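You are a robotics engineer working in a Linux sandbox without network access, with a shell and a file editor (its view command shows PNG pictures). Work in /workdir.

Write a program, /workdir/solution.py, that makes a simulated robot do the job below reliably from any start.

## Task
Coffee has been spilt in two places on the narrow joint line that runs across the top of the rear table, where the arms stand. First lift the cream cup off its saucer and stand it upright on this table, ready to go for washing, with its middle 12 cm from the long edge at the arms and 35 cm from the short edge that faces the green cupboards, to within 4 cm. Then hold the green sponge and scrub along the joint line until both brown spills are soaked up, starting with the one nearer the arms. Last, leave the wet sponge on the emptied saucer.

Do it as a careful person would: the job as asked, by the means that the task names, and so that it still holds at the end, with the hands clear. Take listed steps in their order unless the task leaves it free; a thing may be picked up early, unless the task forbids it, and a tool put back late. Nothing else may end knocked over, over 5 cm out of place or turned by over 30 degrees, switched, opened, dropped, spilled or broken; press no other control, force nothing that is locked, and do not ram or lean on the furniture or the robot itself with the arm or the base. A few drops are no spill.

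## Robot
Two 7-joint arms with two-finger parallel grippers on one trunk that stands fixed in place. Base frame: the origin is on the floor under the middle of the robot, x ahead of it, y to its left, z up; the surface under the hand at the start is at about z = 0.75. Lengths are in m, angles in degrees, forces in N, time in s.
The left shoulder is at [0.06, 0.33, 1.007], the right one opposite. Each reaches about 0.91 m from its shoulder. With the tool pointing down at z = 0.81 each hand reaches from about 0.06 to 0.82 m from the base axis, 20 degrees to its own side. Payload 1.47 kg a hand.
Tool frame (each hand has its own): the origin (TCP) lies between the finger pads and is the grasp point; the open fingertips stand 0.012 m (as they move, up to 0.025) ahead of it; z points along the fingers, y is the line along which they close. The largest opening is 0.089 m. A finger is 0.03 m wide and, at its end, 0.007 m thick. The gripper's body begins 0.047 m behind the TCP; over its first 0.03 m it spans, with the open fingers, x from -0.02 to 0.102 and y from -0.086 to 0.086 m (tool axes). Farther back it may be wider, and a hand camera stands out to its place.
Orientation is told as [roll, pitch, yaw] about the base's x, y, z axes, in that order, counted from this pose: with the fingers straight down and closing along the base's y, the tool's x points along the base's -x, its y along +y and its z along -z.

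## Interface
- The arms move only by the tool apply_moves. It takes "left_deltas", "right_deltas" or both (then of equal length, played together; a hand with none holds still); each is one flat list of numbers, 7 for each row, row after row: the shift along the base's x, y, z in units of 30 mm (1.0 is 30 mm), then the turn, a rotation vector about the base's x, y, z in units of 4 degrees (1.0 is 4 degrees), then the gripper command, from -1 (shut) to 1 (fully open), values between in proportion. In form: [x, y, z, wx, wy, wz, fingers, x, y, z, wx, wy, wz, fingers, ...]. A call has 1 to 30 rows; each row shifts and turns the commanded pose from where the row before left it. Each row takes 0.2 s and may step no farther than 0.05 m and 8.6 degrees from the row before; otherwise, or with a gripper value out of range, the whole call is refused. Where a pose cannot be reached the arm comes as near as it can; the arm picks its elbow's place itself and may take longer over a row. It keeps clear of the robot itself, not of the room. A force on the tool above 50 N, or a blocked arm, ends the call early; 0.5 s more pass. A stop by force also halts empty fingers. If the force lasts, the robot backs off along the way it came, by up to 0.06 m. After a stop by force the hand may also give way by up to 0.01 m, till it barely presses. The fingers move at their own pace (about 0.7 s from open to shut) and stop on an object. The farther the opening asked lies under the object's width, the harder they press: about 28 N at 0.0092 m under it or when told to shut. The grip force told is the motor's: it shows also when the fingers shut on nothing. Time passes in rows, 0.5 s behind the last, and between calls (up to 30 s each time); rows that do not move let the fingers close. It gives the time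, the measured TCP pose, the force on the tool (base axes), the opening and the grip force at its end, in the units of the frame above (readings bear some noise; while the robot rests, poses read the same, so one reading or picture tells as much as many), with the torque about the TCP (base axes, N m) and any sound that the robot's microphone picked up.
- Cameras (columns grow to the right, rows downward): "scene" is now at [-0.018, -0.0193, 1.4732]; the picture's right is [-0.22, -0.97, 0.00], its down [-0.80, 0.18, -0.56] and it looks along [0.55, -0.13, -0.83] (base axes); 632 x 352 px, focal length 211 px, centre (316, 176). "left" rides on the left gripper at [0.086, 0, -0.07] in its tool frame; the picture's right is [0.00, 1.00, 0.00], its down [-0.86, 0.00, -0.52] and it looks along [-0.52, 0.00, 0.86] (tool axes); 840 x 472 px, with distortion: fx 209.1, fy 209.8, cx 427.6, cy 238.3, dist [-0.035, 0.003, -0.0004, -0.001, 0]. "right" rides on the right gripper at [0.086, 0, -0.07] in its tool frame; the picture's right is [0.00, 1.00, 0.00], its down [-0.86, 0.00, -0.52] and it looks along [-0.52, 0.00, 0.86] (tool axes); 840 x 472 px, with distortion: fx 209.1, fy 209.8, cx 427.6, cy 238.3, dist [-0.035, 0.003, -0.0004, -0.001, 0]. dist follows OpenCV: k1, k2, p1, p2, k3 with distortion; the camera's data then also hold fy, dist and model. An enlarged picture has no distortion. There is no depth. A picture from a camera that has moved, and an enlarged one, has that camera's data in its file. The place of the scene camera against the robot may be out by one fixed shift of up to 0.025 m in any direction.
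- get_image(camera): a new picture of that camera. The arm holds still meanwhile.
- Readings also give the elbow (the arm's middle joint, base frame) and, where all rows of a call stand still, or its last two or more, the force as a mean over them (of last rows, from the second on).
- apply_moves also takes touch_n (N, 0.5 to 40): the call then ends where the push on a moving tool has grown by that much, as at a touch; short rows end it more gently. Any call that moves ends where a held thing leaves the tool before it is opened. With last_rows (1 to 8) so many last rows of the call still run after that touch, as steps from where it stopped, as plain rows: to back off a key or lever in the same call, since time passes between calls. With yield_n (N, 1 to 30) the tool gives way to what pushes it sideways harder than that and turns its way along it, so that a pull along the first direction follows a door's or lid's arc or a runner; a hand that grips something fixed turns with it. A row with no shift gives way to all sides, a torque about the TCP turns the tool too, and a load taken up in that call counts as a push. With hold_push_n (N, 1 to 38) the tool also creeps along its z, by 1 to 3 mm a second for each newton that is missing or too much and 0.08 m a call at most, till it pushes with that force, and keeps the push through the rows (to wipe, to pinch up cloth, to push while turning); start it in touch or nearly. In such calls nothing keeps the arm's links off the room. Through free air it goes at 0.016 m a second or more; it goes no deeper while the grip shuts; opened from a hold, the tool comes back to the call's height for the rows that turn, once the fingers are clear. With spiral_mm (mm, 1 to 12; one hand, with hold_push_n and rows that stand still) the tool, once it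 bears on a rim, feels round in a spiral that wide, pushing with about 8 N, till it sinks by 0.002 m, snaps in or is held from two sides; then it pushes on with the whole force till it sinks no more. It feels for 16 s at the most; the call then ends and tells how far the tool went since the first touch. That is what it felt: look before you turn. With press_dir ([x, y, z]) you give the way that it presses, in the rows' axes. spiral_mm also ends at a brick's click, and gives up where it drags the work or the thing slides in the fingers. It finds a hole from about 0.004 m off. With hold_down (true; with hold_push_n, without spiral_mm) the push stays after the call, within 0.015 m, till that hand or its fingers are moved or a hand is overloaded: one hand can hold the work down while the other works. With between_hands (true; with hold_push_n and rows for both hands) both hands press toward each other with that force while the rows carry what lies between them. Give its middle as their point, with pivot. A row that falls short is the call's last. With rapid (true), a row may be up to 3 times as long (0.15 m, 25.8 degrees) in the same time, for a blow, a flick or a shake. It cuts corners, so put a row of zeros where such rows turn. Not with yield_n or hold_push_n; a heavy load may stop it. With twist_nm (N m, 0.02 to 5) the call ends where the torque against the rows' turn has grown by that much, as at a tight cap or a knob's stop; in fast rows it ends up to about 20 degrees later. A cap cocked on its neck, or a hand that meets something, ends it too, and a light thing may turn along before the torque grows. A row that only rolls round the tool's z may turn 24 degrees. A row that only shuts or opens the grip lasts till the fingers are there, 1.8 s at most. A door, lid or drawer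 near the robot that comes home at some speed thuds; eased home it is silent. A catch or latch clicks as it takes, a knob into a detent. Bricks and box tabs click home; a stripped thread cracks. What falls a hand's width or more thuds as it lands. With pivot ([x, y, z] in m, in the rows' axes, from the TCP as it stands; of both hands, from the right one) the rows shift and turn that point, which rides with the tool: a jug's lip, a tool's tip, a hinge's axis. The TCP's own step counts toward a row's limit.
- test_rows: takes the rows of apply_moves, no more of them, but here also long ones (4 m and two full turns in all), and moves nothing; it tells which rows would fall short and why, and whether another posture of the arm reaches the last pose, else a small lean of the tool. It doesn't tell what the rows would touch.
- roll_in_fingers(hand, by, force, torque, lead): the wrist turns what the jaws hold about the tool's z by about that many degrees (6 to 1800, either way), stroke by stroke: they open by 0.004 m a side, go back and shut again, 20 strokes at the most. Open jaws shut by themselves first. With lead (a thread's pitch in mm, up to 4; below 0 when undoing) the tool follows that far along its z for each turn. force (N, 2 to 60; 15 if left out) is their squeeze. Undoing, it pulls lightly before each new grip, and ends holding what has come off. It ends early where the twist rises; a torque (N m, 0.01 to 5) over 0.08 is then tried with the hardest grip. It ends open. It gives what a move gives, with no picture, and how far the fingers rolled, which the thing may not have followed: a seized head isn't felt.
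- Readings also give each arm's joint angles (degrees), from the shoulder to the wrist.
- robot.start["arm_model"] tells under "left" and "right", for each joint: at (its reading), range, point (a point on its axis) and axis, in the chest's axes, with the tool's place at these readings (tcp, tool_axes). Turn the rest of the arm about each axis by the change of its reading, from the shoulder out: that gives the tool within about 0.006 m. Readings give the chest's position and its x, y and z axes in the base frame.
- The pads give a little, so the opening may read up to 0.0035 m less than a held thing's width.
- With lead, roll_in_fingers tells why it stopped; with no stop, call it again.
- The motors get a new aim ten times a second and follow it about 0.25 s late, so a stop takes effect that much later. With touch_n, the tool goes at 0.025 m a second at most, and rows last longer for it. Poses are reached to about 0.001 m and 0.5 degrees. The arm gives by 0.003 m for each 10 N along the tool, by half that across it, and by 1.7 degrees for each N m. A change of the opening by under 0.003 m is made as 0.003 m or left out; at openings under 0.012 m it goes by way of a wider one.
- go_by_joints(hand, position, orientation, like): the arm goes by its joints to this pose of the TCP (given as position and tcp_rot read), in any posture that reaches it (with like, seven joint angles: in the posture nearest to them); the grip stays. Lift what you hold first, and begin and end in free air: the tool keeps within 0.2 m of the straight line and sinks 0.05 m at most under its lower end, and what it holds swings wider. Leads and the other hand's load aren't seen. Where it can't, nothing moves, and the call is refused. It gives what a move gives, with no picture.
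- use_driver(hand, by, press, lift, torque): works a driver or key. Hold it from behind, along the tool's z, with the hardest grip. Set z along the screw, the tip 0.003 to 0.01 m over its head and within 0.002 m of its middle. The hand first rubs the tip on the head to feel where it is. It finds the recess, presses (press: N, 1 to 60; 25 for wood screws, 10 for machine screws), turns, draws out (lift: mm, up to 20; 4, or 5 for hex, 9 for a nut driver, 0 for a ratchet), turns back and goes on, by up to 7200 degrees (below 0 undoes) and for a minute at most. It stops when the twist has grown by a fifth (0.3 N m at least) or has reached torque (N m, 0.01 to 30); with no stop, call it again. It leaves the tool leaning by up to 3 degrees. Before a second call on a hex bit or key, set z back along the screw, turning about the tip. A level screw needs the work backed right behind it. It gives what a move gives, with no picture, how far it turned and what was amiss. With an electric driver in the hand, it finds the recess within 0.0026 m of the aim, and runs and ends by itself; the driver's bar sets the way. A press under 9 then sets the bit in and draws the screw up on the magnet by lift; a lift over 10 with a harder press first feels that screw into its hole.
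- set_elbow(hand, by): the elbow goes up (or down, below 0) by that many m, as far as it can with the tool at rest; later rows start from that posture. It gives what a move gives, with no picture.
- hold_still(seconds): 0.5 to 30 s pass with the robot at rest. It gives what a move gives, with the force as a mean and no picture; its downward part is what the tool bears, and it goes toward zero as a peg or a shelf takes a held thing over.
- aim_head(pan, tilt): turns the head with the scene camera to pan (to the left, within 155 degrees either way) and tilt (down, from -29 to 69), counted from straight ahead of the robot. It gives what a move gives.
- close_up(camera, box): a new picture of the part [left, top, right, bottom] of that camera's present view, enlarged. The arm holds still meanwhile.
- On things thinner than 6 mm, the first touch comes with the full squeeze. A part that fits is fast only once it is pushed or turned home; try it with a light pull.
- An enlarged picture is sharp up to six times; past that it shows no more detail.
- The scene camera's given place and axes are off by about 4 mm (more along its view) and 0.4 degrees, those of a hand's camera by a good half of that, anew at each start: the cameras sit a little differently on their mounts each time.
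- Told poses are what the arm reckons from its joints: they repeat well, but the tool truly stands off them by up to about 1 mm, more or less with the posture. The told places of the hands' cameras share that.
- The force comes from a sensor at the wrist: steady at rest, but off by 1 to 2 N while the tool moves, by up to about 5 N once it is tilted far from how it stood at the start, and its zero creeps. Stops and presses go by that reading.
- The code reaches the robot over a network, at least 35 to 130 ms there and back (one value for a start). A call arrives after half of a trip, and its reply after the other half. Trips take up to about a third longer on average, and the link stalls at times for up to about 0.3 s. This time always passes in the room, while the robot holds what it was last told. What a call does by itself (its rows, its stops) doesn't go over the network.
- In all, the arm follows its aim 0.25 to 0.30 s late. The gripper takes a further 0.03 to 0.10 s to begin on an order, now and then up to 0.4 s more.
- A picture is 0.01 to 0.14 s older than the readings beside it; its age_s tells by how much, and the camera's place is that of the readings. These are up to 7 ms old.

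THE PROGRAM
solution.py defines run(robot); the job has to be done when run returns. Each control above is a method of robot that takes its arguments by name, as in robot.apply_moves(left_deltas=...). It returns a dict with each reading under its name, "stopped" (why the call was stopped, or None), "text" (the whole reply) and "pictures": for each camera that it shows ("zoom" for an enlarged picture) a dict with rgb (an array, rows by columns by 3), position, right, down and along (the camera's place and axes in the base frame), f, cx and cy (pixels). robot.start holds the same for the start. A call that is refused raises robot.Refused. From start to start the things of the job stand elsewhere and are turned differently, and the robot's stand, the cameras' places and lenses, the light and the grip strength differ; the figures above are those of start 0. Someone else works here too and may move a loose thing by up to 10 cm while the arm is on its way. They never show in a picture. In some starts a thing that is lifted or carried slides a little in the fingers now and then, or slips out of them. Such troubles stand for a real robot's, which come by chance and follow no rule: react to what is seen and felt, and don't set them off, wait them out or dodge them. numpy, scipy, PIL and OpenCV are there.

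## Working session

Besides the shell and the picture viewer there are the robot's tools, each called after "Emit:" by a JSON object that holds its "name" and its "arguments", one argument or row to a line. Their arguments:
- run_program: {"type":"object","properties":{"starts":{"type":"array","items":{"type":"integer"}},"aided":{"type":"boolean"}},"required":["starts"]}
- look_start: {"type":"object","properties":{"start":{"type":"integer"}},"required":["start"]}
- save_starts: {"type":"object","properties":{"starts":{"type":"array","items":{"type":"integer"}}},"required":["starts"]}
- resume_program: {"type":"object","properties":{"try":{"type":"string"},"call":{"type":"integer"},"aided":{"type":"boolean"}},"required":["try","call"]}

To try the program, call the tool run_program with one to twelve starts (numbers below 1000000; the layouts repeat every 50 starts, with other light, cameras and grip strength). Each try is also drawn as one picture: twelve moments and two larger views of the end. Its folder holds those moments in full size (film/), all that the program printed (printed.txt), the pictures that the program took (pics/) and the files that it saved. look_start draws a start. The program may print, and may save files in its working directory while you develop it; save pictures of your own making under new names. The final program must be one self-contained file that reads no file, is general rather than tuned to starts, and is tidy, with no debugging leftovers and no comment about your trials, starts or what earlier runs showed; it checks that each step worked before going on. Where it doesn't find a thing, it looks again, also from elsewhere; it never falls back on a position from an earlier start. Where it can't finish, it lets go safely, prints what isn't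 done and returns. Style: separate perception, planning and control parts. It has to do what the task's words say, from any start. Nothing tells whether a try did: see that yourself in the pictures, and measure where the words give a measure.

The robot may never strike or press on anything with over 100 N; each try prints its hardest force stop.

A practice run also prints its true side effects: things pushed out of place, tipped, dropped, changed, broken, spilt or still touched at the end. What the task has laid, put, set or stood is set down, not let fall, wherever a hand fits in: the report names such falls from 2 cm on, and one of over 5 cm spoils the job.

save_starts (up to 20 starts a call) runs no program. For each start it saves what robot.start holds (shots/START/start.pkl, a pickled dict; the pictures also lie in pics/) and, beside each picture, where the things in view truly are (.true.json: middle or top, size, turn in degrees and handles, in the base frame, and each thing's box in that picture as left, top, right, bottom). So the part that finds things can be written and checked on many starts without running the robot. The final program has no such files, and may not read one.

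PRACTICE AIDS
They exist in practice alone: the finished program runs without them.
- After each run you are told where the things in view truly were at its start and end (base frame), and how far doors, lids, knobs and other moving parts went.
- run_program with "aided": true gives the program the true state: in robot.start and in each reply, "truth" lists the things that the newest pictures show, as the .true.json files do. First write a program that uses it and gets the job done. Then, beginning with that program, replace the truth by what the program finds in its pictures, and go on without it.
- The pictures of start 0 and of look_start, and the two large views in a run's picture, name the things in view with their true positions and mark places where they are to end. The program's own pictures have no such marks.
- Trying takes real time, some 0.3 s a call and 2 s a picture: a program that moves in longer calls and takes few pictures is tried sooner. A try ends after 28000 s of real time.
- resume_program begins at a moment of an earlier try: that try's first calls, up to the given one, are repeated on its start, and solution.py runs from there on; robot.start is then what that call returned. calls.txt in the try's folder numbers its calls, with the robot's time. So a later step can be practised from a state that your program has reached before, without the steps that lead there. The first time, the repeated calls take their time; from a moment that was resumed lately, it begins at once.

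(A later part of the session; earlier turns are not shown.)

View /workdir/pics/a.png

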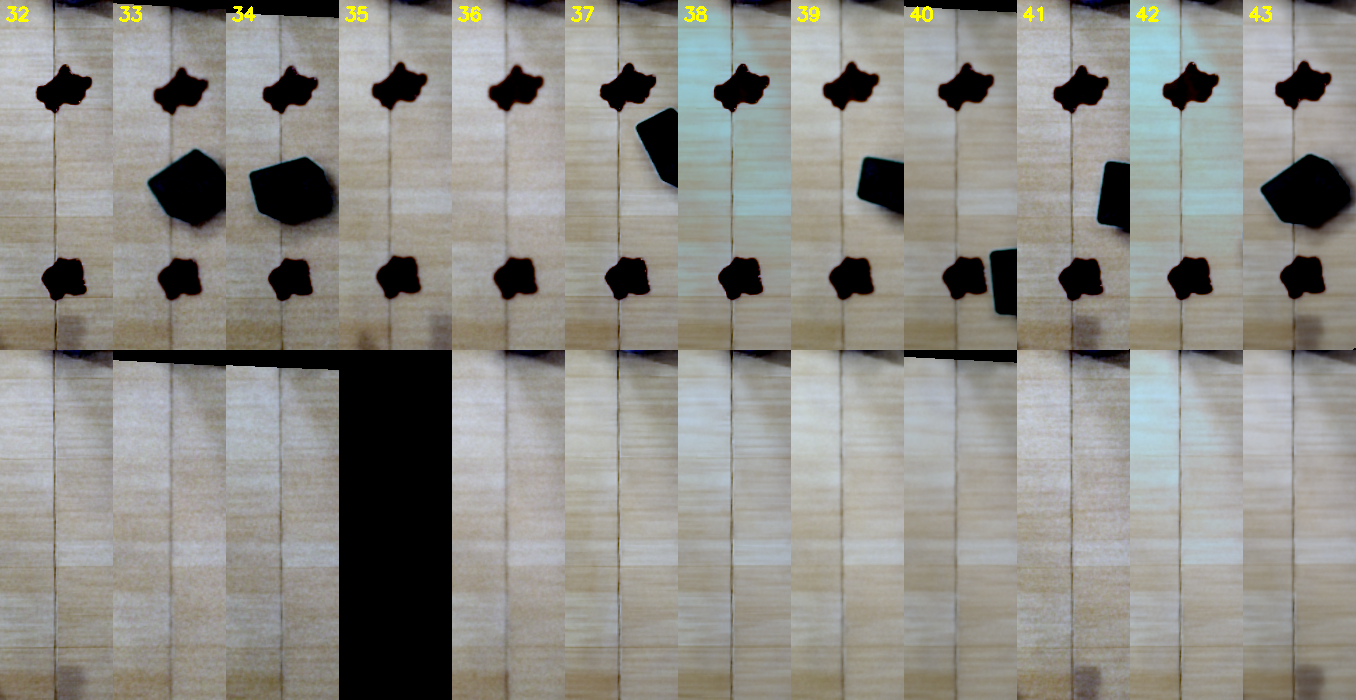

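View /workdir/pics/b.png

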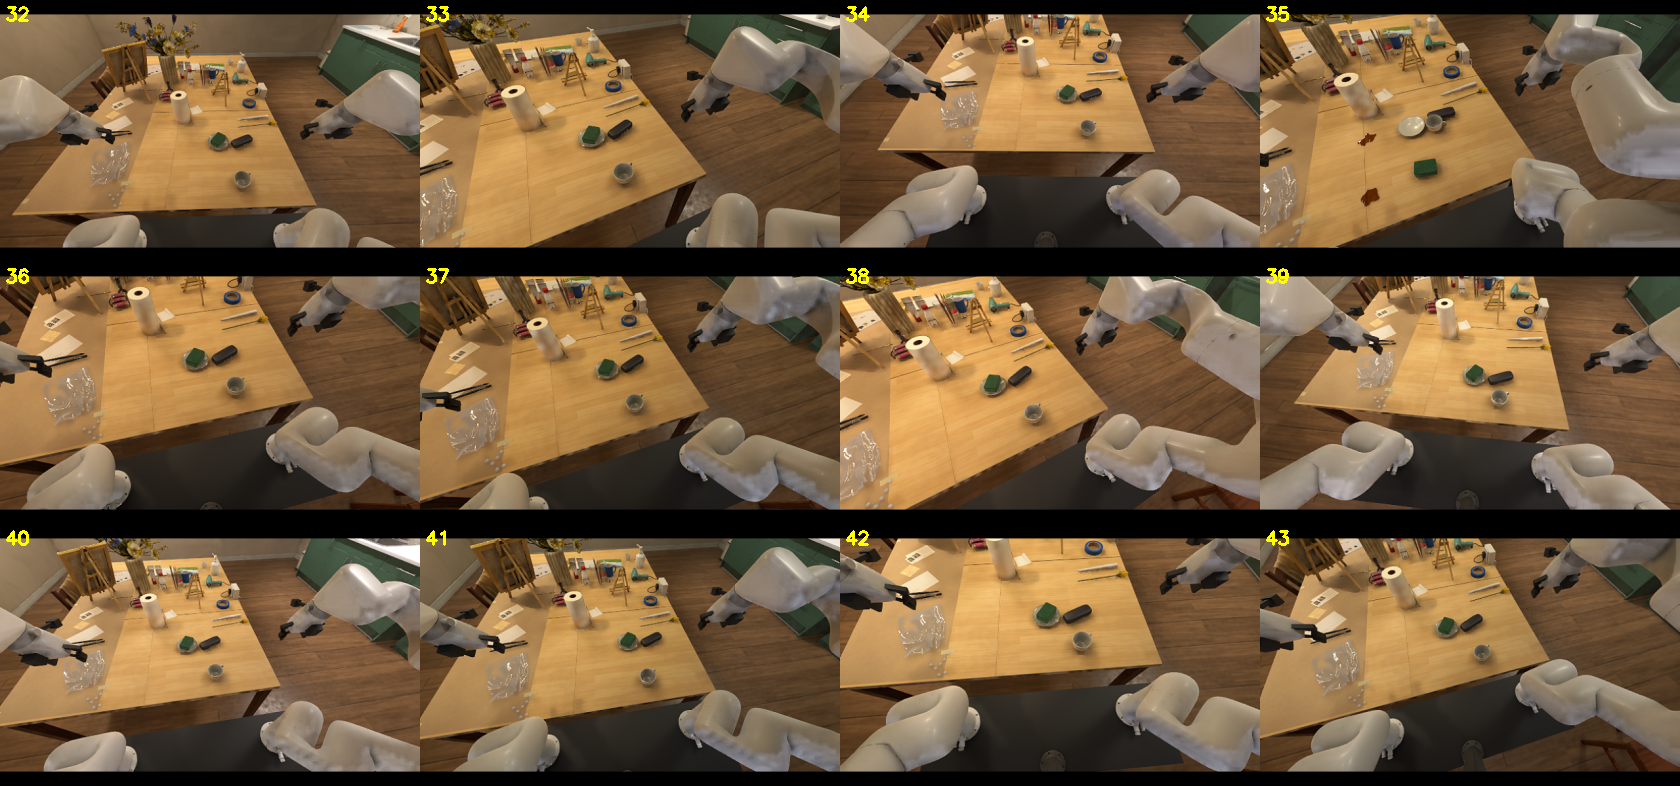

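```bash
cd /workdir && sed -n 1,420p solution.py
```

```text
"""Stand the cup aside, scrub both spills off the joint line, leave the sponge on the saucer.

The right hand moves the cup and the left hand works the sponge. Everything is found with the
hand cameras, and each step is repeated until its result has been seen. A thing that has slipped
is looked for and taken again; a cup that has tipped over is stood up first.

The file has four parts: perception, planning, control and the job itself.
Lengths are in metres and angles in degrees, in the base frame.
"""
from contextlib import suppress
from dataclasses import dataclass, replace
from functools import cached_property
from itertools import product

import cv2
import numpy as np
from scipy import ndimage, spatial
from scipy.spatial.transform import Rotation

# What the task asks: the cup's place, from the edge at the arms and from the right-hand edge.
CUP_PLACE = (0.12, 0.35)
CUP_PLACE_TOLERANCE = 0.02

# Sizes of the things.
TABLE_Z = 0.75
TABLE_SIZE = (0.70, 1.40)
CUP_WIDTH, CUP_HEIGHT = 0.082, 0.057
CUP_PROFILE = np.array([(0.0, 0.005, 0.012, 0.030, 0.057),  # heights
                        (0.022, 0.024, 0.032, 0.038, 0.0405)])  # radii
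HANDLE_MIDDLE = (0.006, 0.050)  # from the cup's middle: up, outward
HANDLE_RADIUS, HANDLE_THICKNESS = 0.0125, 0.0065
CUP_RIM_RADIUS = 0.040
CUP_RIM_Z = 0.811  # within 4 mm, whether the cup stands on the table or on its saucer
SAUCER_RADIUS = 0.067
SAUCER_HEIGHT = 0.020
SAUCER_FLOOR = 0.005
SPONGE_LENGTH, SPONGE_WIDTH, SPONGE_HEIGHT = 0.090, 0.060, 0.032
SPONGE_SEAT = 0.012  # how far above the table a sponge rests in the saucer

# The robot.
SHOULDERS = {"left": np.array([0.06, 0.33, 1.007]), "right": np.array([0.06, -0.33, 1.007])}
FULL_OPENING = 0.089
FINGER_HALF_WIDTH = 0.015
WRIST_BEHIND_TCP, WRIST_OFFSET = 0.247, 0.076
WRIST_RANGE = (0.15, 0.62)  # comfortable distances of the wrist from the shoulder


class JobError(Exception):
    """The job cannot be carried on."""


class Setback(Exception):
    """A step went wrong and can be tried again."""


def wrap(angle, period=360.0):
    return (angle + period / 2) % period - period / 2


def direction(angle):
    return np.stack([np.cos(np.radians(angle)), np.sin(np.radians(angle))], axis=-1)


def bearing(vector):
    return float(np.degrees(np.arctan2(vector[1], vector[0])))


def distance(a, b):
    return float(np.linalg.norm(np.subtract(a, b)))


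def unit(vectors):
    return vectors / np.linalg.norm(vectors, axis=-1, keepdims=True)


def tilted(heading, tilt):
    """Unit vectors that lean from the upright toward a heading."""
    up, out = np.moveaxis(direction(tilt)[..., None], -2, 0)
    return np.concatenate([out * direction(heading), up], axis=-1)


def at_height(xy, z):
    xy = np.asarray(xy, float)
    return np.concatenate([xy, np.full(xy.shape[:-1] + (1,), z)], axis=-1)


# ======================================================================================
# Perception
# ======================================================================================

@dataclass
class Table:
    """The table top, from its corner at the arms' right."""
    corner: np.ndarray
    angle: float

    @property
    def ahead(self):
        return direction(self.angle)

    @property
    def left(self):
        return direction(self.angle + 90)

    def point(self, ahead, left):
        return self.corner + ahead * self.ahead + left * self.left

    def local(self, xy):
        return (xy - self.corner) @ np.array([self.ahead, self.left]).T

    def holds(self, xy, margin=0.01):
        local = self.local(xy)
        return np.all((local > margin) & (local < np.subtract(TABLE_SIZE, margin)), axis=-1)


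@dataclass
class Cup:
    centre: np.ndarray
    handle: float


@dataclass
class LooseCup:
    """The cup in any attitude: its mouth leans by the tilt toward the heading."""
    middle: np.ndarray
    heading: float
    tilt: float


@dataclass
class Sponge:
    centre: np.ndarray
    angle: float

    def distance_to(self, xy):
        local = np.array([direction(self.angle), direction(self.angle + 90)]) @ (xy - self.centre)
        return float(np.linalg.norm(np.maximum(np.abs(local) - (SPONGE_LENGTH / 2, SPONGE_WIDTH / 2), 0)))


class View:
    """A picture from a hand camera, with its colours told as log ratios to the bare wood."""

    def __init__(self, picture, holds_sponge):
        self.rgb = np.asarray(picture["rgb"], np.float32)
        self.position = np.array(picture["position"], float)
        self.axes = np.array([picture[name] for name in ("right", "down", "along")], float)
        self.focal = np.array([picture["f"], picture.get("fy", picture["f"])])
        self.centre = np.array([picture["cx"], picture["cy"]])
        self.distortion = picture.get("dist", np.zeros(5))
        self.holds_sponge = holds_sponge
        self.colour = np.log(self.rgb + 10)
        self.colour -= self._wood_colour()

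    def _wood_colour(self):
        colour, seen = self.sample(at_height(square_grid(self.position[:2], 0.25, 0.005), TABLE_Z))
        colour = colour[seen]
        bright = colour[:, 0] >= np.percentile(colour[:, 0], 40)
        return np.median(colour[bright], axis=0)

    def pixels(self, points):
        """Where points lie in the picture, and which of them the hand itself does not hide."""
        local = (points - self.position) @ self.axes.T
        depth = np.maximum(local[..., 2], 1e-3)
        u, v = local[..., 0] / depth, local[..., 1] / depth
        r2 = np.minimum(u * u + v * v, 9.0)
        k1, k2, p1, p2, k3 = self.distortion
        gain = 1 + r2 * (k1 + r2 * (k2 + r2 * k3))
        bent = np.stack([u * gain + 2 * p1 * u * v + p2 * (r2 + 2 * u * u),
                         v * gain + 2 * p2 * u * v + p1 * (r2 + 2 * v * v)], axis=-1)
        pixels = bent * self.focal + self.centre
        inside = np.all((pixels > 1) & (pixels < np.subtract(self.rgb.shape[1::-1], 2)), axis=-1)
        side = np.abs(u)
        if self.holds_sponge:
            hand = (v > -0.2) & (side < 0.36 + 1.2 * np.maximum(v - 0.2, 0))
        else:
            hand = (v > 0.13) & (side < 0.40 + 1.2 * v) & ((side > 0.31) | (v > 0.62))
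        return pixels.astype(np.float32), inside & (r2 < 6.0) & ~hand

    def sample(self, points):
        """The colours seen at a two-dimensional array of points, and which of them are in view."""
        pixels, seen = self.pixels(points)
        colour = cv2.remap(self.colour, pixels[..., 0], pixels[..., 1], cv2.INTER_LINEAR,
                           borderMode=cv2.BORDER_REPLICATE)
        return colour, seen

    @cached_property
    def edges(self):
        return edge_field(self.colour, 1.2)

    def edge_match(self, points, tangents):
        """How well the picture's edges run along short lines in space: up to 1, and 0 where unseen."""
        pixels, seen = self.pixels(points)
        run = (self.pixels(points + 0.001 * tangents)[0] - pixels) @ np.array([1j, 1])
        edges = ndimage.map_coordinates(self.edges, np.moveaxis(pixels[..., ::-1], -1, 0), order=1)
        return -(edges * np.exp(-2j * np.angle(run))).real * seen

    def mask(self, test, grid, *heights):
        """The cells of a grid that pass a colour test at all the given heights above the table."""
        result = np.ones(grid.shape[:2], bool)
        for height in heights:
            colour, seen = self.sample(at_height(grid, TABLE_Z + height))
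            result &= seen & test(cv2.GaussianBlur(colour, (0, 0), 0.8))
        return result


def square_grid(centre, half, step):
    ticks = np.arange(-half, half + step / 2, step)
    return np.asarray(centre) + np.stack(np.meshgrid(ticks, ticks, indexing="ij"), axis=-1)


def table_grid(table, step):
    ahead, left = np.meshgrid(*(np.arange(0.005, size, step) for size in TABLE_SIZE), indexing="ij")
    return table.point(ahead[..., None], left[..., None])


def is_wood(colour):
    red, green, blue = np.moveaxis(colour, -1, 0)
    return (np.abs(red - green) < 0.17) & (np.abs(blue - green) < 0.28) & (green > -0.55)


def is_coffee(colour):
    red, green, blue = np.moveaxis(colour, -1, 0)
    return (red - green > 0.14) & (red - blue > 0.25) & (green < -0.35)


def is_sponge(colour):
    red, green, blue = np.moveaxis(colour, -1, 0)
    return (green - red > 0.45) & (blue - green < 0.38)


def is_china(colour):
    red, green, blue = np.moveaxis(colour, -1, 0)
    return (blue - red > 0.2) & (green - red < 0.45) & (green > -1.0)


def is_light_china(colour):
    red, green, blue = np.moveaxis(colour, -1, 0)
    return (blue - red > 0.3) & (green > -0.7)


def is_clutter(colour):
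    return is_sponge(colour) | ((colour[..., 0] < -0.85) & ~is_coffee(colour))


def blobs(mask, grid, least_area):
    """The connected patches of a mask as arrays of points, the largest first."""
    cell = distance(grid[0, 0], grid[0, 1]) ** 2
    labels, count = ndimage.label(ndimage.binary_fill_holes(ndimage.binary_opening(mask)))
    areas = np.bincount(labels.ravel(), minlength=count + 1)[1:] * cell
    return [grid[labels == index + 1] for index in np.argsort(-areas) if areas[index] >= least_area]


def find_table(view):
    """Fit a right angle to the table's edge at the arms and to its edge on their right."""
    step = 0.002
    grid = square_grid(view.position[:2], 0.55, step)
    colour, seen = view.sample(at_height(grid, TABLE_Z))
    colour = cv2.GaussianBlur(colour, (0, 0), 1.0)
    wood, seen = is_wood(colour), ndimage.binary_erosion(seen, iterations=5)
    edges = []
    for axis in (0, 1):
        rise = np.roll(colour[..., 1], -2, axis) - np.roll(colour[..., 1], 2, axis)
        crest = (rise > 0.2) & (rise >= np.roll(rise, 1, axis)) & (rise > np.roll(rise, -1, axis))
        edges.append(grid[crest & seen & np.roll(wood, -5, axis) & ~np.roll(wood, 6, axis)])
    if min(map(len, edges)) == 0:
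        return None

    def best_line(points, normal):
        offsets = np.sort(points @ direction(normal))
        votes = np.searchsorted(offsets, offsets + 0.005) - np.arange(len(offsets))
        first = np.argmax(votes)
        return votes[first] * step, offsets[first:first + votes[first]].mean()

    fits = {angle: (best_line(edges[0], angle), best_line(edges[1], angle + 90))
            for angle in np.arange(-20, 20.1, 0.25)}
    angle = max(fits, key=lambda a: fits[a][0][0] + fits[a][1][0])
    (near_length, near), (right_length, right) = fits[angle]
    if min(near_length, right_length) < 0.2:
        return None
    return Table(near * direction(angle) + right * direction(angle + 90), float(angle))


def find_joint(views, table):
    """How far from the right-hand edge the thin dark line runs across the table."""
    step = 0.002
    grid = table_grid(table, step)
    strength = np.zeros(grid.shape[1])
    for view in views:
        colour, seen = view.sample(at_height(grid, TABLE_Z))
        light = ndimage.uniform_filter1d(colour[..., 1], 15, axis=0)
        flanks = np.minimum(np.roll(light, 4, axis=1), np.roll(light, -4, axis=1))
        usable = ndimage.binary_erosion(seen & is_wood(colour), np.ones((1, 11)))
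        groove = np.clip(ndimage.maximum_filter1d(flanks - light, 3, axis=1), 0, 0.05) * usable
        strength = np.maximum(strength, groove.sum(axis=0) / np.maximum(usable.sum(axis=0), 0.3 / step))
    column = np.argmax(strength)
    return table.local(grid[0, column])[1] if strength[column] > 0.02 else None


def find_coffee(views, table, joint, least_area):
    """The brown patches on the joint line, as arrays of points, the largest first."""
    grid = table_grid(table, 0.0015)
    grid = grid[:, np.abs(table.local(grid[0])[:, 1] - joint) < 0.10]
    coffee = np.any([view.mask(is_coffee, grid, 0.0) for view in views], axis=0)
    return blobs(ndimage.binary_closing(coffee), grid, least_area)


def find_spills(views, table):
    """The joint line's place and the two spills on it, the one nearer the arms first."""
    joint = find_joint(views, table)
    spills = [] if joint is None else find_coffee(views, table, joint, 4e-4)[:2]
    if len(spills) < 2:
        return None
    return joint, sorted(spills, key=lambda spill: table.local(spill.mean(axis=0))[0])


def find_sponge(view, table, rise=0.0):
    """The sponge's footprint: what looks green at the height of its foot and of its top."""
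    grid = table_grid(table, 0.0015)
    found = blobs(view.mask(is_sponge, grid, rise + 0.003, rise + SPONGE_HEIGHT - 0.001), grid, 12e-4)
    if not found:
        return None
    centre, (length, width), angle = cv2.minAreaRect(found[0].astype(np.float32))
    return Sponge(np.array(centre), angle if length >= width else angle + 90)


def find_overhang(view, foot, heading):
    """How far the held sponge reaches along a heading from the point under the fingers."""
    reach = np.arange(0.0, 0.11, 0.001)
    colour, _ = view.sample(foot + at_height(reach[None, :, None] * direction(heading), 0.0))
    return float(reach[ndimage.binary_opening(is_sponge(colour[0]))].max(initial=0.0))


def find_clutter(view, table):
    """Points of the table on which something dark or green stands."""
    grid = table_grid(table, 0.005)
    return grid[ndimage.binary_opening(view.mask(is_clutter, grid, 0.005, 0.02))]


def edge_field(colour, blur):
    """Edges as complex numbers: the strength (0 to 1) and twice the angle of the gradient."""
    smooth = cv2.GaussianBlur(colour, (0, 0), blur)
    slope = np.gradient(smooth, axis=0) + 1j * np.gradient(smooth, axis=1)
    field = (slope ** 2).sum(axis=-1)
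    return field / (np.abs(field) + (0.03 / blur) ** 2)


def find_ring(view, radius, z, around, reach):
    """The best level circle of that size with china inside it: its centre and a score up to 1."""
    step = 0.001 if reach < 0.2 else 0.002
    grid = square_grid(around, reach + radius, step)
    colour, seen = view.sample(at_height(grid, z))
    field = edge_field(colour, 1.0) * seen
    offsets = square_grid((0, 0), np.ceil(radius / step + 3) * step, step) @ np.array([1, 1j])
    ring = np.exp(-0.5 * ((np.abs(offsets) - radius) / 0.0012) ** 2)
    band = (np.abs(offsets) < radius) & (np.abs(offsets) > 0.6 * radius)

    def spread(image, kernel):
        return cv2.filter2D(image.astype(np.float32), -1, kernel.astype(np.float32),
                            borderType=cv2.BORDER_CONSTANT)

    radial = ring * np.exp(2j * np.angle(offsets))
    score = spread(field.real, radial.real) + spread(field.imag, radial.imag)
    score /= np.maximum(spread(seen, ring), 0.5 * ring.sum())
    china = spread(is_china(colour) & seen, band) / np.maximum(spread(seen, band), 1.0)
    score *= np.minimum(china / 0.5, 1.0) * (np.linalg.norm(grid - around, axis=-1) <= reach)
    best = np.unravel_index(np.argmax(score), score.shape)
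    return grid[best], float(score[best])


def find_cup(view, around, reach):
    """The middle of the upright cup, by its rim."""
    centre, score = find_ring(view, CUP_RIM_RADIUS, CUP_RIM_Z, around, reach)
    return centre if score > 0.5 else None


def find_saucer(view, around, reach):
    centre, score = find_ring(view, SAUCER_RADIUS, TABLE_Z + SAUCER_HEIGHT, around, reach)
    return centre if score > 0.4 else None


def find_handle(view, centre):
    """The bearing of the upright cup's handle: a thin arc of light china with an edge on either side."""
    bearings = np.arange(0.0, 360.0, 2.0)
    outward, up = at_height(direction(bearings), 0.0)[:, None], np.array([0.0, 0.0, 1.0])
    cos, sin = direction(np.arange(20.0, 101.0, 10.0)).T[..., None]
    middle = at_height(centre, CUP_RIM_Z - CUP_HEIGHT / 2 + HANDLE_MIDDLE[0]) + HANDLE_MIDDLE[1] * outward
    arc, tangents = middle + HANDLE_RADIUS * (cos * outward + sin * up), cos * up - sin * outward
    across = HANDLE_THICKNESS / 2 * unit(np.cross(tangents, view.position - arc))
    left, spine, right = (view.edge_match(arc + side * across, tangents).mean(axis=1) for side in (-1, 0, 1))
    flanks = np.minimum(*(ndimage.maximum_filter1d(flank, 3, mode="wrap") for flank in (left, right)))
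    colour, seen = view.sample(arc)
    score = (flanks - np.maximum(spine, 0) / 2) * (is_light_china(colour) & seen).mean(axis=1)
    return float(bearings[np.argmax(score)])


def outline_match(view, poses):
    """How well the picture shows the cup's outline at poses given as x, y, z, heading and tilt."""
    axis = tilted(poses[..., 3], poses[..., 4])[..., None, :]
    foot = poses[..., None, :3] - axis * CUP_HEIGHT / 2
    eye = view.position - foot
    eye_height = (eye * axis).sum(axis=-1, keepdims=True)
    toward = unit(eye - eye_height * axis)
    across = np.cross(axis, toward)
    height = np.linspace(0.002, CUP_HEIGHT, 10)[:, None]
    radius = np.interp(height, *CUP_PROFILE)
    flare = np.gradient(radius, height[:, 0], axis=0)
    # The cosine of the angle round the axis at which the line of sight grazes the wall.
    grazing = (radius + flare * (eye_height - height)) / (eye * toward).sum(axis=-1, keepdims=True)
    lines = []
    for sign in (1, -1):
        out = grazing * toward + sign * np.sqrt(np.maximum(1 - grazing ** 2, 0)) * across
        points = foot + height * axis + radius * out
        tangents = unit(np.cross(out - flare * axis, view.position - points))
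        lines.append((points, tangents, np.abs(grazing) < 1))
    for end, count, facing in ((0, 12, eye_height < 0), (-1, 24, eye_height > CUP_HEIGHT)):
        cos, sin = direction(np.arange(count) * 360 / count).T[..., None]
        out = cos * toward + sin * across
        visible = facing | (cos > grazing[..., [end], :])
        lines.append((foot + height[end] * axis + radius[end] * out, np.cross(axis, out), visible))
    points, tangents, visible = (np.concatenate(parts, axis=-2) for parts in zip(*lines))
```

```bash
cd /workdir && sed -n 420,800p solution.py
```

```text
    points, tangents, visible = (np.concatenate(parts, axis=-2) for parts in zip(*lines))
    return (view.edge_match(points, tangents) * visible[..., 0]).sum(axis=-1) / visible.sum(axis=(-2, -1))


def find_loose_cup(views, around, reach, least_match):
    """Fit the cup's outline to several views, by hill climbing from every heading and three tilts."""
    grid = square_grid(around, reach, 0.004)
    china = np.sum([view.mask(is_china, grid, 0.03) for view in views], axis=0) >= 2
    places = grid[ndimage.binary_erosion(china, iterations=2)]
    if len(places) == 0:
        return None
    chance = np.random.default_rng(0)
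    attitudes = np.array([(heading, tilt) for heading in range(0, 360, 15) for tilt in (5.0, 50.0, 80.0)])
    poses = np.empty((len(attitudes), 400, 5))
    poses[..., :2] = chance.choice(places, poses.shape[:2])
    poses[..., 2] = chance.uniform(TABLE_Z + 0.025, TABLE_Z + 0.05, poses.shape[:2])
    poses[..., 3:] = attitudes[:, None]
    for spread in np.geomspace(1.0, 0.1, 14):
        up, out = np.moveaxis(direction(poses[..., 4:]), -1, 0)
        depths = up * (CUP_HEIGHT / 2 - CUP_PROFILE[0]) + np.abs(out) * CUP_PROFILE[1]
        lowest = TABLE_Z + depths.max(axis=-1)
        poses[..., 2] = np.clip(poses[..., 2], lowest, lowest + 0.015)
        match = np.mean([outline_match(view, poses) for view in views], axis=0)
        best = poses[np.arange(len(poses)), match.argmax(axis=1)]
        steps = chance.normal(0.0, (0.003, 0.003, 0.003, 6.0, 6.0), (len(best), 30, 5))
        poses = best[:, None] + spread * steps * np.linspace(0.0, 1.5, 30)[:, None]
    *middle, heading, tilt = best[match.max(axis=1).argmax()]
    if match.max() < least_match:
        return None
    return LooseCup(np.array(middle), float(heading + 180 * (tilt < 0)), float(abs(tilt)))


def find_loose_handle(views, cup):
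    """The direction in which the handle stands out from a cup that lies tilted."""
    axis, level = tilted(cup.heading, cup.tilt), at_height(direction(cup.heading + 90), 0.0)
    outward = (direction(np.arange(0.0, 360.0, 3.0)) @ np.array([level, np.cross(axis, level)]))[:, None]
    cos, sin = direction(np.arange(-90.0, 91.0, 15.0)).T[..., None]
    middle = cup.middle + HANDLE_MIDDLE[0] * axis + HANDLE_MIDDLE[1] * outward
    radii = (HANDLE_RADIUS - HANDLE_THICKNESS / 2, HANDLE_RADIUS + HANDLE_THICKNESS / 2)
    match = sum(view.edge_match(middle + radius * (cos * outward + sin * axis), cos * axis - sin * outward)
                for view in views for radius in radii)
    above_table = middle[:, 0, 2] > TABLE_Z + 0.005
    return outward[np.argmax(match.sum(axis=1) * above_table), 0]


class FingerGauge:
    """Measures a camera's sideways mounting error: the open fingers must look symmetric."""

    STEP = 0.0002

    def __init__(self):
        across, down = np.meshgrid(np.arange(-325, 326) * self.STEP, np.arange(-30, 60) * self.STEP)
        self.fingertip_plane = np.stack([np.full_like(across, FINGER_HALF_WIDTH), across, down], axis=-1)
        self.darkness = np.ones(across.shape)

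    def add(self, view, tool_position, tool_axes):
        """The background changes from picture to picture; the fingers stay dark in all of them."""
        colour, _ = view.sample(tool_position + self.fingertip_plane @ tool_axes.T)
        self.darkness = np.minimum(self.darkness, np.clip((-0.6 - colour[..., 0]) / 0.4, 0, 1))

    def error(self):
        outline = np.gradient(ndimage.gaussian_filter(self.darkness, 2), axis=1)
        shifts = np.arange(-70, 71)
        match = [-(outline * np.roll(outline[:, ::-1], shift, axis=1)).sum() for shift in shifts]
        return shifts[np.argmax(match)] * self.STEP / 2 if max(match) > 0 else 0.0


# ======================================================================================
# Planning
# ======================================================================================

FINGERS_DOWN = np.diag([-1.0, 1.0, -1.0])
LEANS = np.arange(0.0, 31.0, 2.0)

CUP_GRIP_DEPTH = 0.016  # of the TCP under the rim
CUP_SQUEEZE = CUP_WIDTH - 0.013
CUP_CLEARANCE = 0.078  # what the fingers need around the cup's middle
WALL_OPENING, STEEPEST_BACK_LEAN = 0.034, 28
SPONGE_SQUEEZE = 0.040
SQUEEZED_FINGER_LENGTH = 0.021  # of the fingertips ahead of the TCP when they hold the sponge
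LOW_CARRY, HIGH_CARRY = 0.036, 0.048  # of a carried thing's foot: over the saucer, over the clutter
STROKE_LENGTH, STROKES_PER_LANE, SCRUB_FORCE = 0.05, 5, 6.0


@dataclass(frozen=True)
class Pose:
    """A pose of the tool. At a yaw of 180 its camera is on the far side; the lean swings the
    fingers toward the camera's side, about the line along which they close."""
    xy: np.ndarray
    z: float
    yaw: float
    lean: float

    @property
    def position(self):
        return at_height(self.xy, self.z)

    @property
    def axes(self):
        return Rotation.from_euler("yz", [self.lean, self.yaw], degrees=True).as_matrix() @ FINGERS_DOWN

    def raised(self, by):
        return replace(self, z=self.z + by)


def lookouts(side):
    """Poses high over the table from which a hand's camera overlooks it."""
    sign = 1 if side == "left" else -1
    return [Pose(np.array([x, sign * y]), z, 180.0, lean)
            for x, y, z, lean in ((0.32, 0.21, 1.10, 28), (0.46, 0.10, 1.08, 30), (0.30, 0.32, 1.10, 16))]


def parking(side):
    return Pose(np.array([0.36, 0.42 if side == "left" else -0.42]), 1.08, 180.0, 15.0)


def easy_yaw(side, xy):
    """The yaw with the camera turned away from the shoulder: the middle of the wrist's range."""
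    return bearing(xy - SHOULDERS[side][:2]) + 180


def strain(side, poses):
    """How far the worst of these poses takes the wrist out of its comfortable range."""
    worst = 0.0
    for pose in poses:
        along = pose.axes[:, 2]
        to_wrist = pose.position - WRIST_BEHIND_TCP * along - SHOULDERS[side]
        axial = to_wrist @ along
        span = np.hypot(axial, distance(to_wrist, axial * along) - WRIST_OFFSET)
        worst = max(worst, WRIST_RANGE[0] - span, span - WRIST_RANGE[1])
    return worst


def least_lean(side, poses, leans=LEANS):
    """The first of the leans at which all the poses are within easy reach, or else the best."""
    return min(leans, key=lambda lean: strain(side, [replace(pose, lean=lean) for pose in poses]))


def plan_close_look(side, xy, z=0.875):
    """Put the camera as nearly straight over a point as the arm allows."""
    yaw = easy_yaw(side, xy)
    pose = Pose(xy - 0.04 * direction(yaw + 180), z, yaw, 0.0)
    return replace(pose, lean=least_lean(side, [pose], LEANS[::-1]))


def plan_look_around(side, xy):
    bearings = easy_yaw(side, xy) + np.arange(0, 360, 90)
    return [plan_close_look(side, xy + offset, 0.93) for offset in 0.09 * direction(bearings)]


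def plan_cup_grip(side, cup, place):
    """Straddle the rim, with the fingers well to either side of the handle."""
    easy = easy_yaw(side, cup.centre)
    options = []
    for camera_side, penalty in ((180, 0), (0, 60)):
        for swing in range(-40, 41, 10):
            yaw = easy + wrap(cup.handle + camera_side + swing - easy)
            grip = Pose(cup.centre, CUP_RIM_Z - CUP_GRIP_DEPTH, yaw, 0.0)
            poses = [grip, grip.raised(0.07), replace(grip, xy=place)]
            lean = least_lean(side, poses)
            twist = max(abs(yaw - easy), abs(yaw - easy_yaw(side, place)))
            cost = (penalty + abs(swing) + lean + 0.3 * twist + 5 * max(twist - 100, 0)
                    + 1e4 * strain(side, [replace(pose, lean=lean) for pose in poses]))
            options.append((cost, replace(grip, lean=lean)))
    return min(options, key=lambda option: option[0])[1]


def plan_righting(cup, handle, stands):
    """Ways to stand a fallen cup on one of the stands, the easiest first: an arm and its poses.

    The fingers pinch the wall opposite the handle. They close along a level line, about which the
    cup is then turned upright. The tool may lean only a little toward the side of its camera.
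    """
    axis, level = tilted(cup.heading, cup.tilt), direction(cup.heading + 90)
    wall = -np.sign(handle[:2] @ level) * (CUP_RIM_RADIUS - 0.001) * level
    rim = cup.middle + axis * CUP_HEIGHT / 2 + at_height(wall, 0.0)
    options = []
    choices = product(SHOULDERS, (1, -1), range(10, 61, 5), stands, (0, 45, -45))
    for side, facing, slope, stand, swing in choices:
        slant = cup.tilt - slope
        lean, last_lean = facing * slope, max(-facing * slant, -STEEPEST_BACK_LEAN)
        left_over = abs(last_lean + facing * slant)
        if lean < -STEEPEST_BACK_LEAN or not 0 <= slant <= 56 or left_over > 12:
            continue
        easy = easy_yaw(side, rim[:2])
        yaw = easy + wrap(cup.heading + 90 - 90 * facing - easy)
        back = tilted(cup.heading, slope)
        point = rim + 0.009 * back + 0.005 * np.tan(np.radians(slant)) * tilted(cup.heading, cup.tilt + 90)
        start = point + 0.045 * back
        grip, ready = Pose(point[:2], point[2], yaw, lean), Pose(start[:2], start[2], yaw, lean)
        turned = replace(grip, z=CUP_RIM_Z + HIGH_CARRY, lean=last_lean)
        last_yaw = easy_yaw(side, stand[:2]) + swing
        turn = Rotation.from_matrix(replace(turned, yaw=last_yaw).axes @ grip.axes.T)
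        last = stand + (0, 0, CUP_HEIGHT / 2) + turn.apply(point - cup.middle)
        standing = Pose(last[:2], last[2], last_yaw, last_lean)
        poses = [replace(ready, z=0.92), ready, grip, grip.raised(0.035), turned,
                 replace(standing, z=turned.z), standing]
        cost = (1e3 * strain(side, poses) + 0.3 * abs(yaw - easy) + 0.1 * abs(last_yaw - yaw)
                + 0.1 * abs(swing) + 2 * left_over + 0.3 * abs(slope - slant))
        options.append((cost, side, poses))
    return [option[1:] for option in sorted(options, key=lambda option: option[0])]


def plan_carry(start, goal, clutter):
    """Waypoints and a height: low and round the clutter if the detour is short, else over it."""
    if len(clutter) == 0:
        return [goal], LOW_CARRY
    tree = spatial.cKDTree(clutter)
    corners = square_grid((start + goal) / 2, 0.16, 0.02).reshape(-1, 2)
    detours = [distance(start, corner) + distance(corner, goal) - distance(start, goal) for corner in corners]
    for index in np.argsort(detours):
        way = np.vstack([np.linspace(start, corners[index], 30), np.linspace(corners[index], goal, 30)])
        if detours[index] < 0.10 and tree.query(way)[0].min() > 0.055:
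            return [corners[index], goal], LOW_CARRY
    return [goal], HIGH_CARRY


def fingertip_depth(lean):
    """How far under the TCP the lowest corner of a finger lies while it holds the sponge."""
    return float(direction(lean) @ (SQUEEZED_FINGER_LENGTH, FINGER_HALF_WIDTH))


def plan_sponge_grip(side, sponge, rise, work):
    """Take the sponge across its width, leaning so that it lies flat at all the poses of its work."""
    easy = easy_yaw(side, sponge.centre)
    grip = Pose(sponge.centre, TABLE_Z + SPONGE_HEIGHT, easy + wrap(sponge.angle - easy, 180), 0.0)
    lean = least_lean(side, [grip, grip.raised(0.09), *work])
    return replace(grip, z=TABLE_Z + rise + 0.011 + fingertip_depth(lean), lean=lean)


def plan_scrub(table, spill):
    """Strokes to and fro along the joint line: through the spill's middle, then down each flank.

    The sponge's front edge goes just past the spill, which keeps the hand off what stands behind.
    """
    local = table.local(spill)
    (near, right), (far, left) = local.min(axis=0), local.max(axis=0)
    front = max(far + 0.022 - SPONGE_LENGTH / 2, (near + far) / 2)
    middle, spread = (right + left) / 2, max((left - right) / 2 - 0.017, 0.008)
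    return [[table.point(ahead, lane) for ahead in (front - STROKE_LENGTH, front) * STROKES_PER_LANE]
            for lane in (middle, middle + spread, middle - spread)]


# ======================================================================================
# Control
# ======================================================================================

ROW_TIME, SHIFT_UNIT, TURN_UNIT = 0.2, 0.03, 4.0
ROWS_PER_CALL, TURN_PER_ROW = 21, 8.0  # under half a turn for each call, so that the yaw can be followed
FREE_SPEED, CARRY_SPEED, FEELING_SPEED = 0.2, 0.09, 0.025
REST_POSTURE = [-5, -46, -10, 140, -4, 71, -12]  # joint angles of either arm when parked


def steps_between(start, target, count, start_axes=None):
    """Equal shifts and turns that lead from one pose to another."""
    shift = (target.position - start.position) / count
    axes = [replace(target, yaw=yaw, lean=lean).axes
            for yaw, lean in np.linspace((start.yaw, start.lean), (target.yaw, target.lean), count + 1)]
    if start_axes is not None:
        axes[0] = start_axes
    return [(shift, Rotation.from_matrix(after @ before.T).as_rotvec(degrees=True))
            for before, after in zip(axes, axes[1:])]


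class Hand:
    """One arm with its gripper and camera."""

    def __init__(self, robot, side, readings):
        self.robot, self.side, self.readings = robot, side, readings
        self.opening = FULL_OPENING
        self.load = None
        self.gauge = FingerGauge()
        twist = self.reading("joint angles")[6] * (1 if side == "left" else -1)
        self.last_yaw = easy_yaw(side, self.reading("position")[:2]) + twist

    def reading(self, name):
        return np.array(self.readings[f"{self.side}_{name}"], float)

    @property
    def axes(self):
        return Rotation.from_euler("xyz", self.reading("tcp_rot"), degrees=True).as_matrix() @ FINGERS_DOWN

    @property
    def pose(self):
        """The measured pose, its yaw counted on through whole turns as the wrist winds up."""
        position, axes = self.reading("position"), self.axes
        yaw = bearing(axes[:2, 1]) - 90
        lean = bearing((-axes[2, 2], -axes[:2, 2] @ direction(yaw)))
        return Pose(position[:2], position[2], self.last_yaw + wrap(yaw - self.last_yaw), lean)

    def look(self):
        view = View(self.robot.get_image(camera=self.side)["pictures"][self.side], self.load == "sponge")
        if self.opening == FULL_OPENING:
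            self.gauge.add(view, self.pose.position, self.axes)
        view.position -= self.gauge.error() * self.axes[:, 1]
        return view

    def look_from(self, pose):
        self.move(pose)
        return self.look()

    def _rows(self, steps):
        fingers = 2 * self.opening / FULL_OPENING - 1
        rows = [[*(shift / SHIFT_UNIT), *(turn / TURN_UNIT), fingers] for shift, turn in steps]
        return {f"{self.side}_deltas": np.ravel(rows).tolist()}

    def can_follow(self, poses):
        legs = zip([self.pose] + poses, poses)
        steps = [step for start, target in legs for step in steps_between(start, target, 4)]
        return "every row is in reach" in self.robot.test_rows(**self._rows(steps))["text"]

    @property
    def feels_load(self):
        return self.reading("finger_force") > 2.5 and self.reading("grip_width") > 0.001

    def _play(self, steps, **options):
        """Play shifts and turns. Tells why they were stopped, if they were."""
        for part in np.array_split(np.array(steps), int(np.ceil(len(steps) / ROWS_PER_CALL))):
            reply = self.robot.apply_moves(**self._rows(part), **options)
            self.readings.update(reply)
            self.last_yaw = self.pose.yaw
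            if self.load and not self.feels_load:
                lost, self.load = self.load, None
                raise Setback(f"the {lost} slipped out of the fingers")
            if reply["stopped"]:
                return reply["stopped"]
        return None

    def _steps_to(self, target, speed):
        start = self.pose
        turn = np.hypot(target.yaw - start.yaw, target.lean - start.lean)
        length = distance(start.position, target.position)
        count = int(max(length / (speed * ROW_TIME), turn / TURN_PER_ROW)) + 1
        return steps_between(start, target, count, self.axes)

    def move(self, target, tolerance=0.005):
        """Go straight to a pose, and make sure that the tool got there."""
        for _ in range(3):
            stop = self._play(self._steps_to(target, CARRY_SPEED if self.load else FREE_SPEED))
            if stop:
                raise Setback(f"the {self.side} arm was {stop}")
            miss = distance(self.pose.position, target.position)
            turn = np.degrees(Rotation.from_matrix(self.axes @ target.axes.T).magnitude())
            if miss < tolerance and turn < 3:
                return
        if miss > 0.005 or turn >= 3:
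            raise Setback(f"the {self.side} arm fell short of a pose")

    def rise_to(self, z):
        if self.pose.z < z:
            self.move(replace(self.pose, z=z))

    def feel_to(self, target, force):
        """Go slowly toward a pose. Tells whether something was touched on the way."""
        return bool(self._play(self._steps_to(target, FEELING_SPEED), touch_n=force))

    def lower_to_rest(self, expected):
        """Lower the load until it bears. Tells how much higher than expected it came to rest."""
        deepest = expected.raised(-0.012)
        if not self.feel_to(deepest, 2.5):
            raise Setback(f"found nothing under the {self.load}")
        while self.pose.z > expected.z + 0.003:
            before = self.pose.z
            if not self.feel_to(deepest, 2.5) or self.pose.z > before - 0.002:
                break
        return self.pose.z - expected.z

    def set_opening(self, width):
        self.opening = width
        self._play([(np.zeros(3), np.zeros(3))] * 3)

    def grip(self, thing, width):
        self.set_opening(width)
        if not self.feels_load:
            raise Setback(f"the fingers missed the {thing}")
        self.load = thing

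    def release(self):
        self.load = None
        self.set_opening(FULL_OPENING)
```

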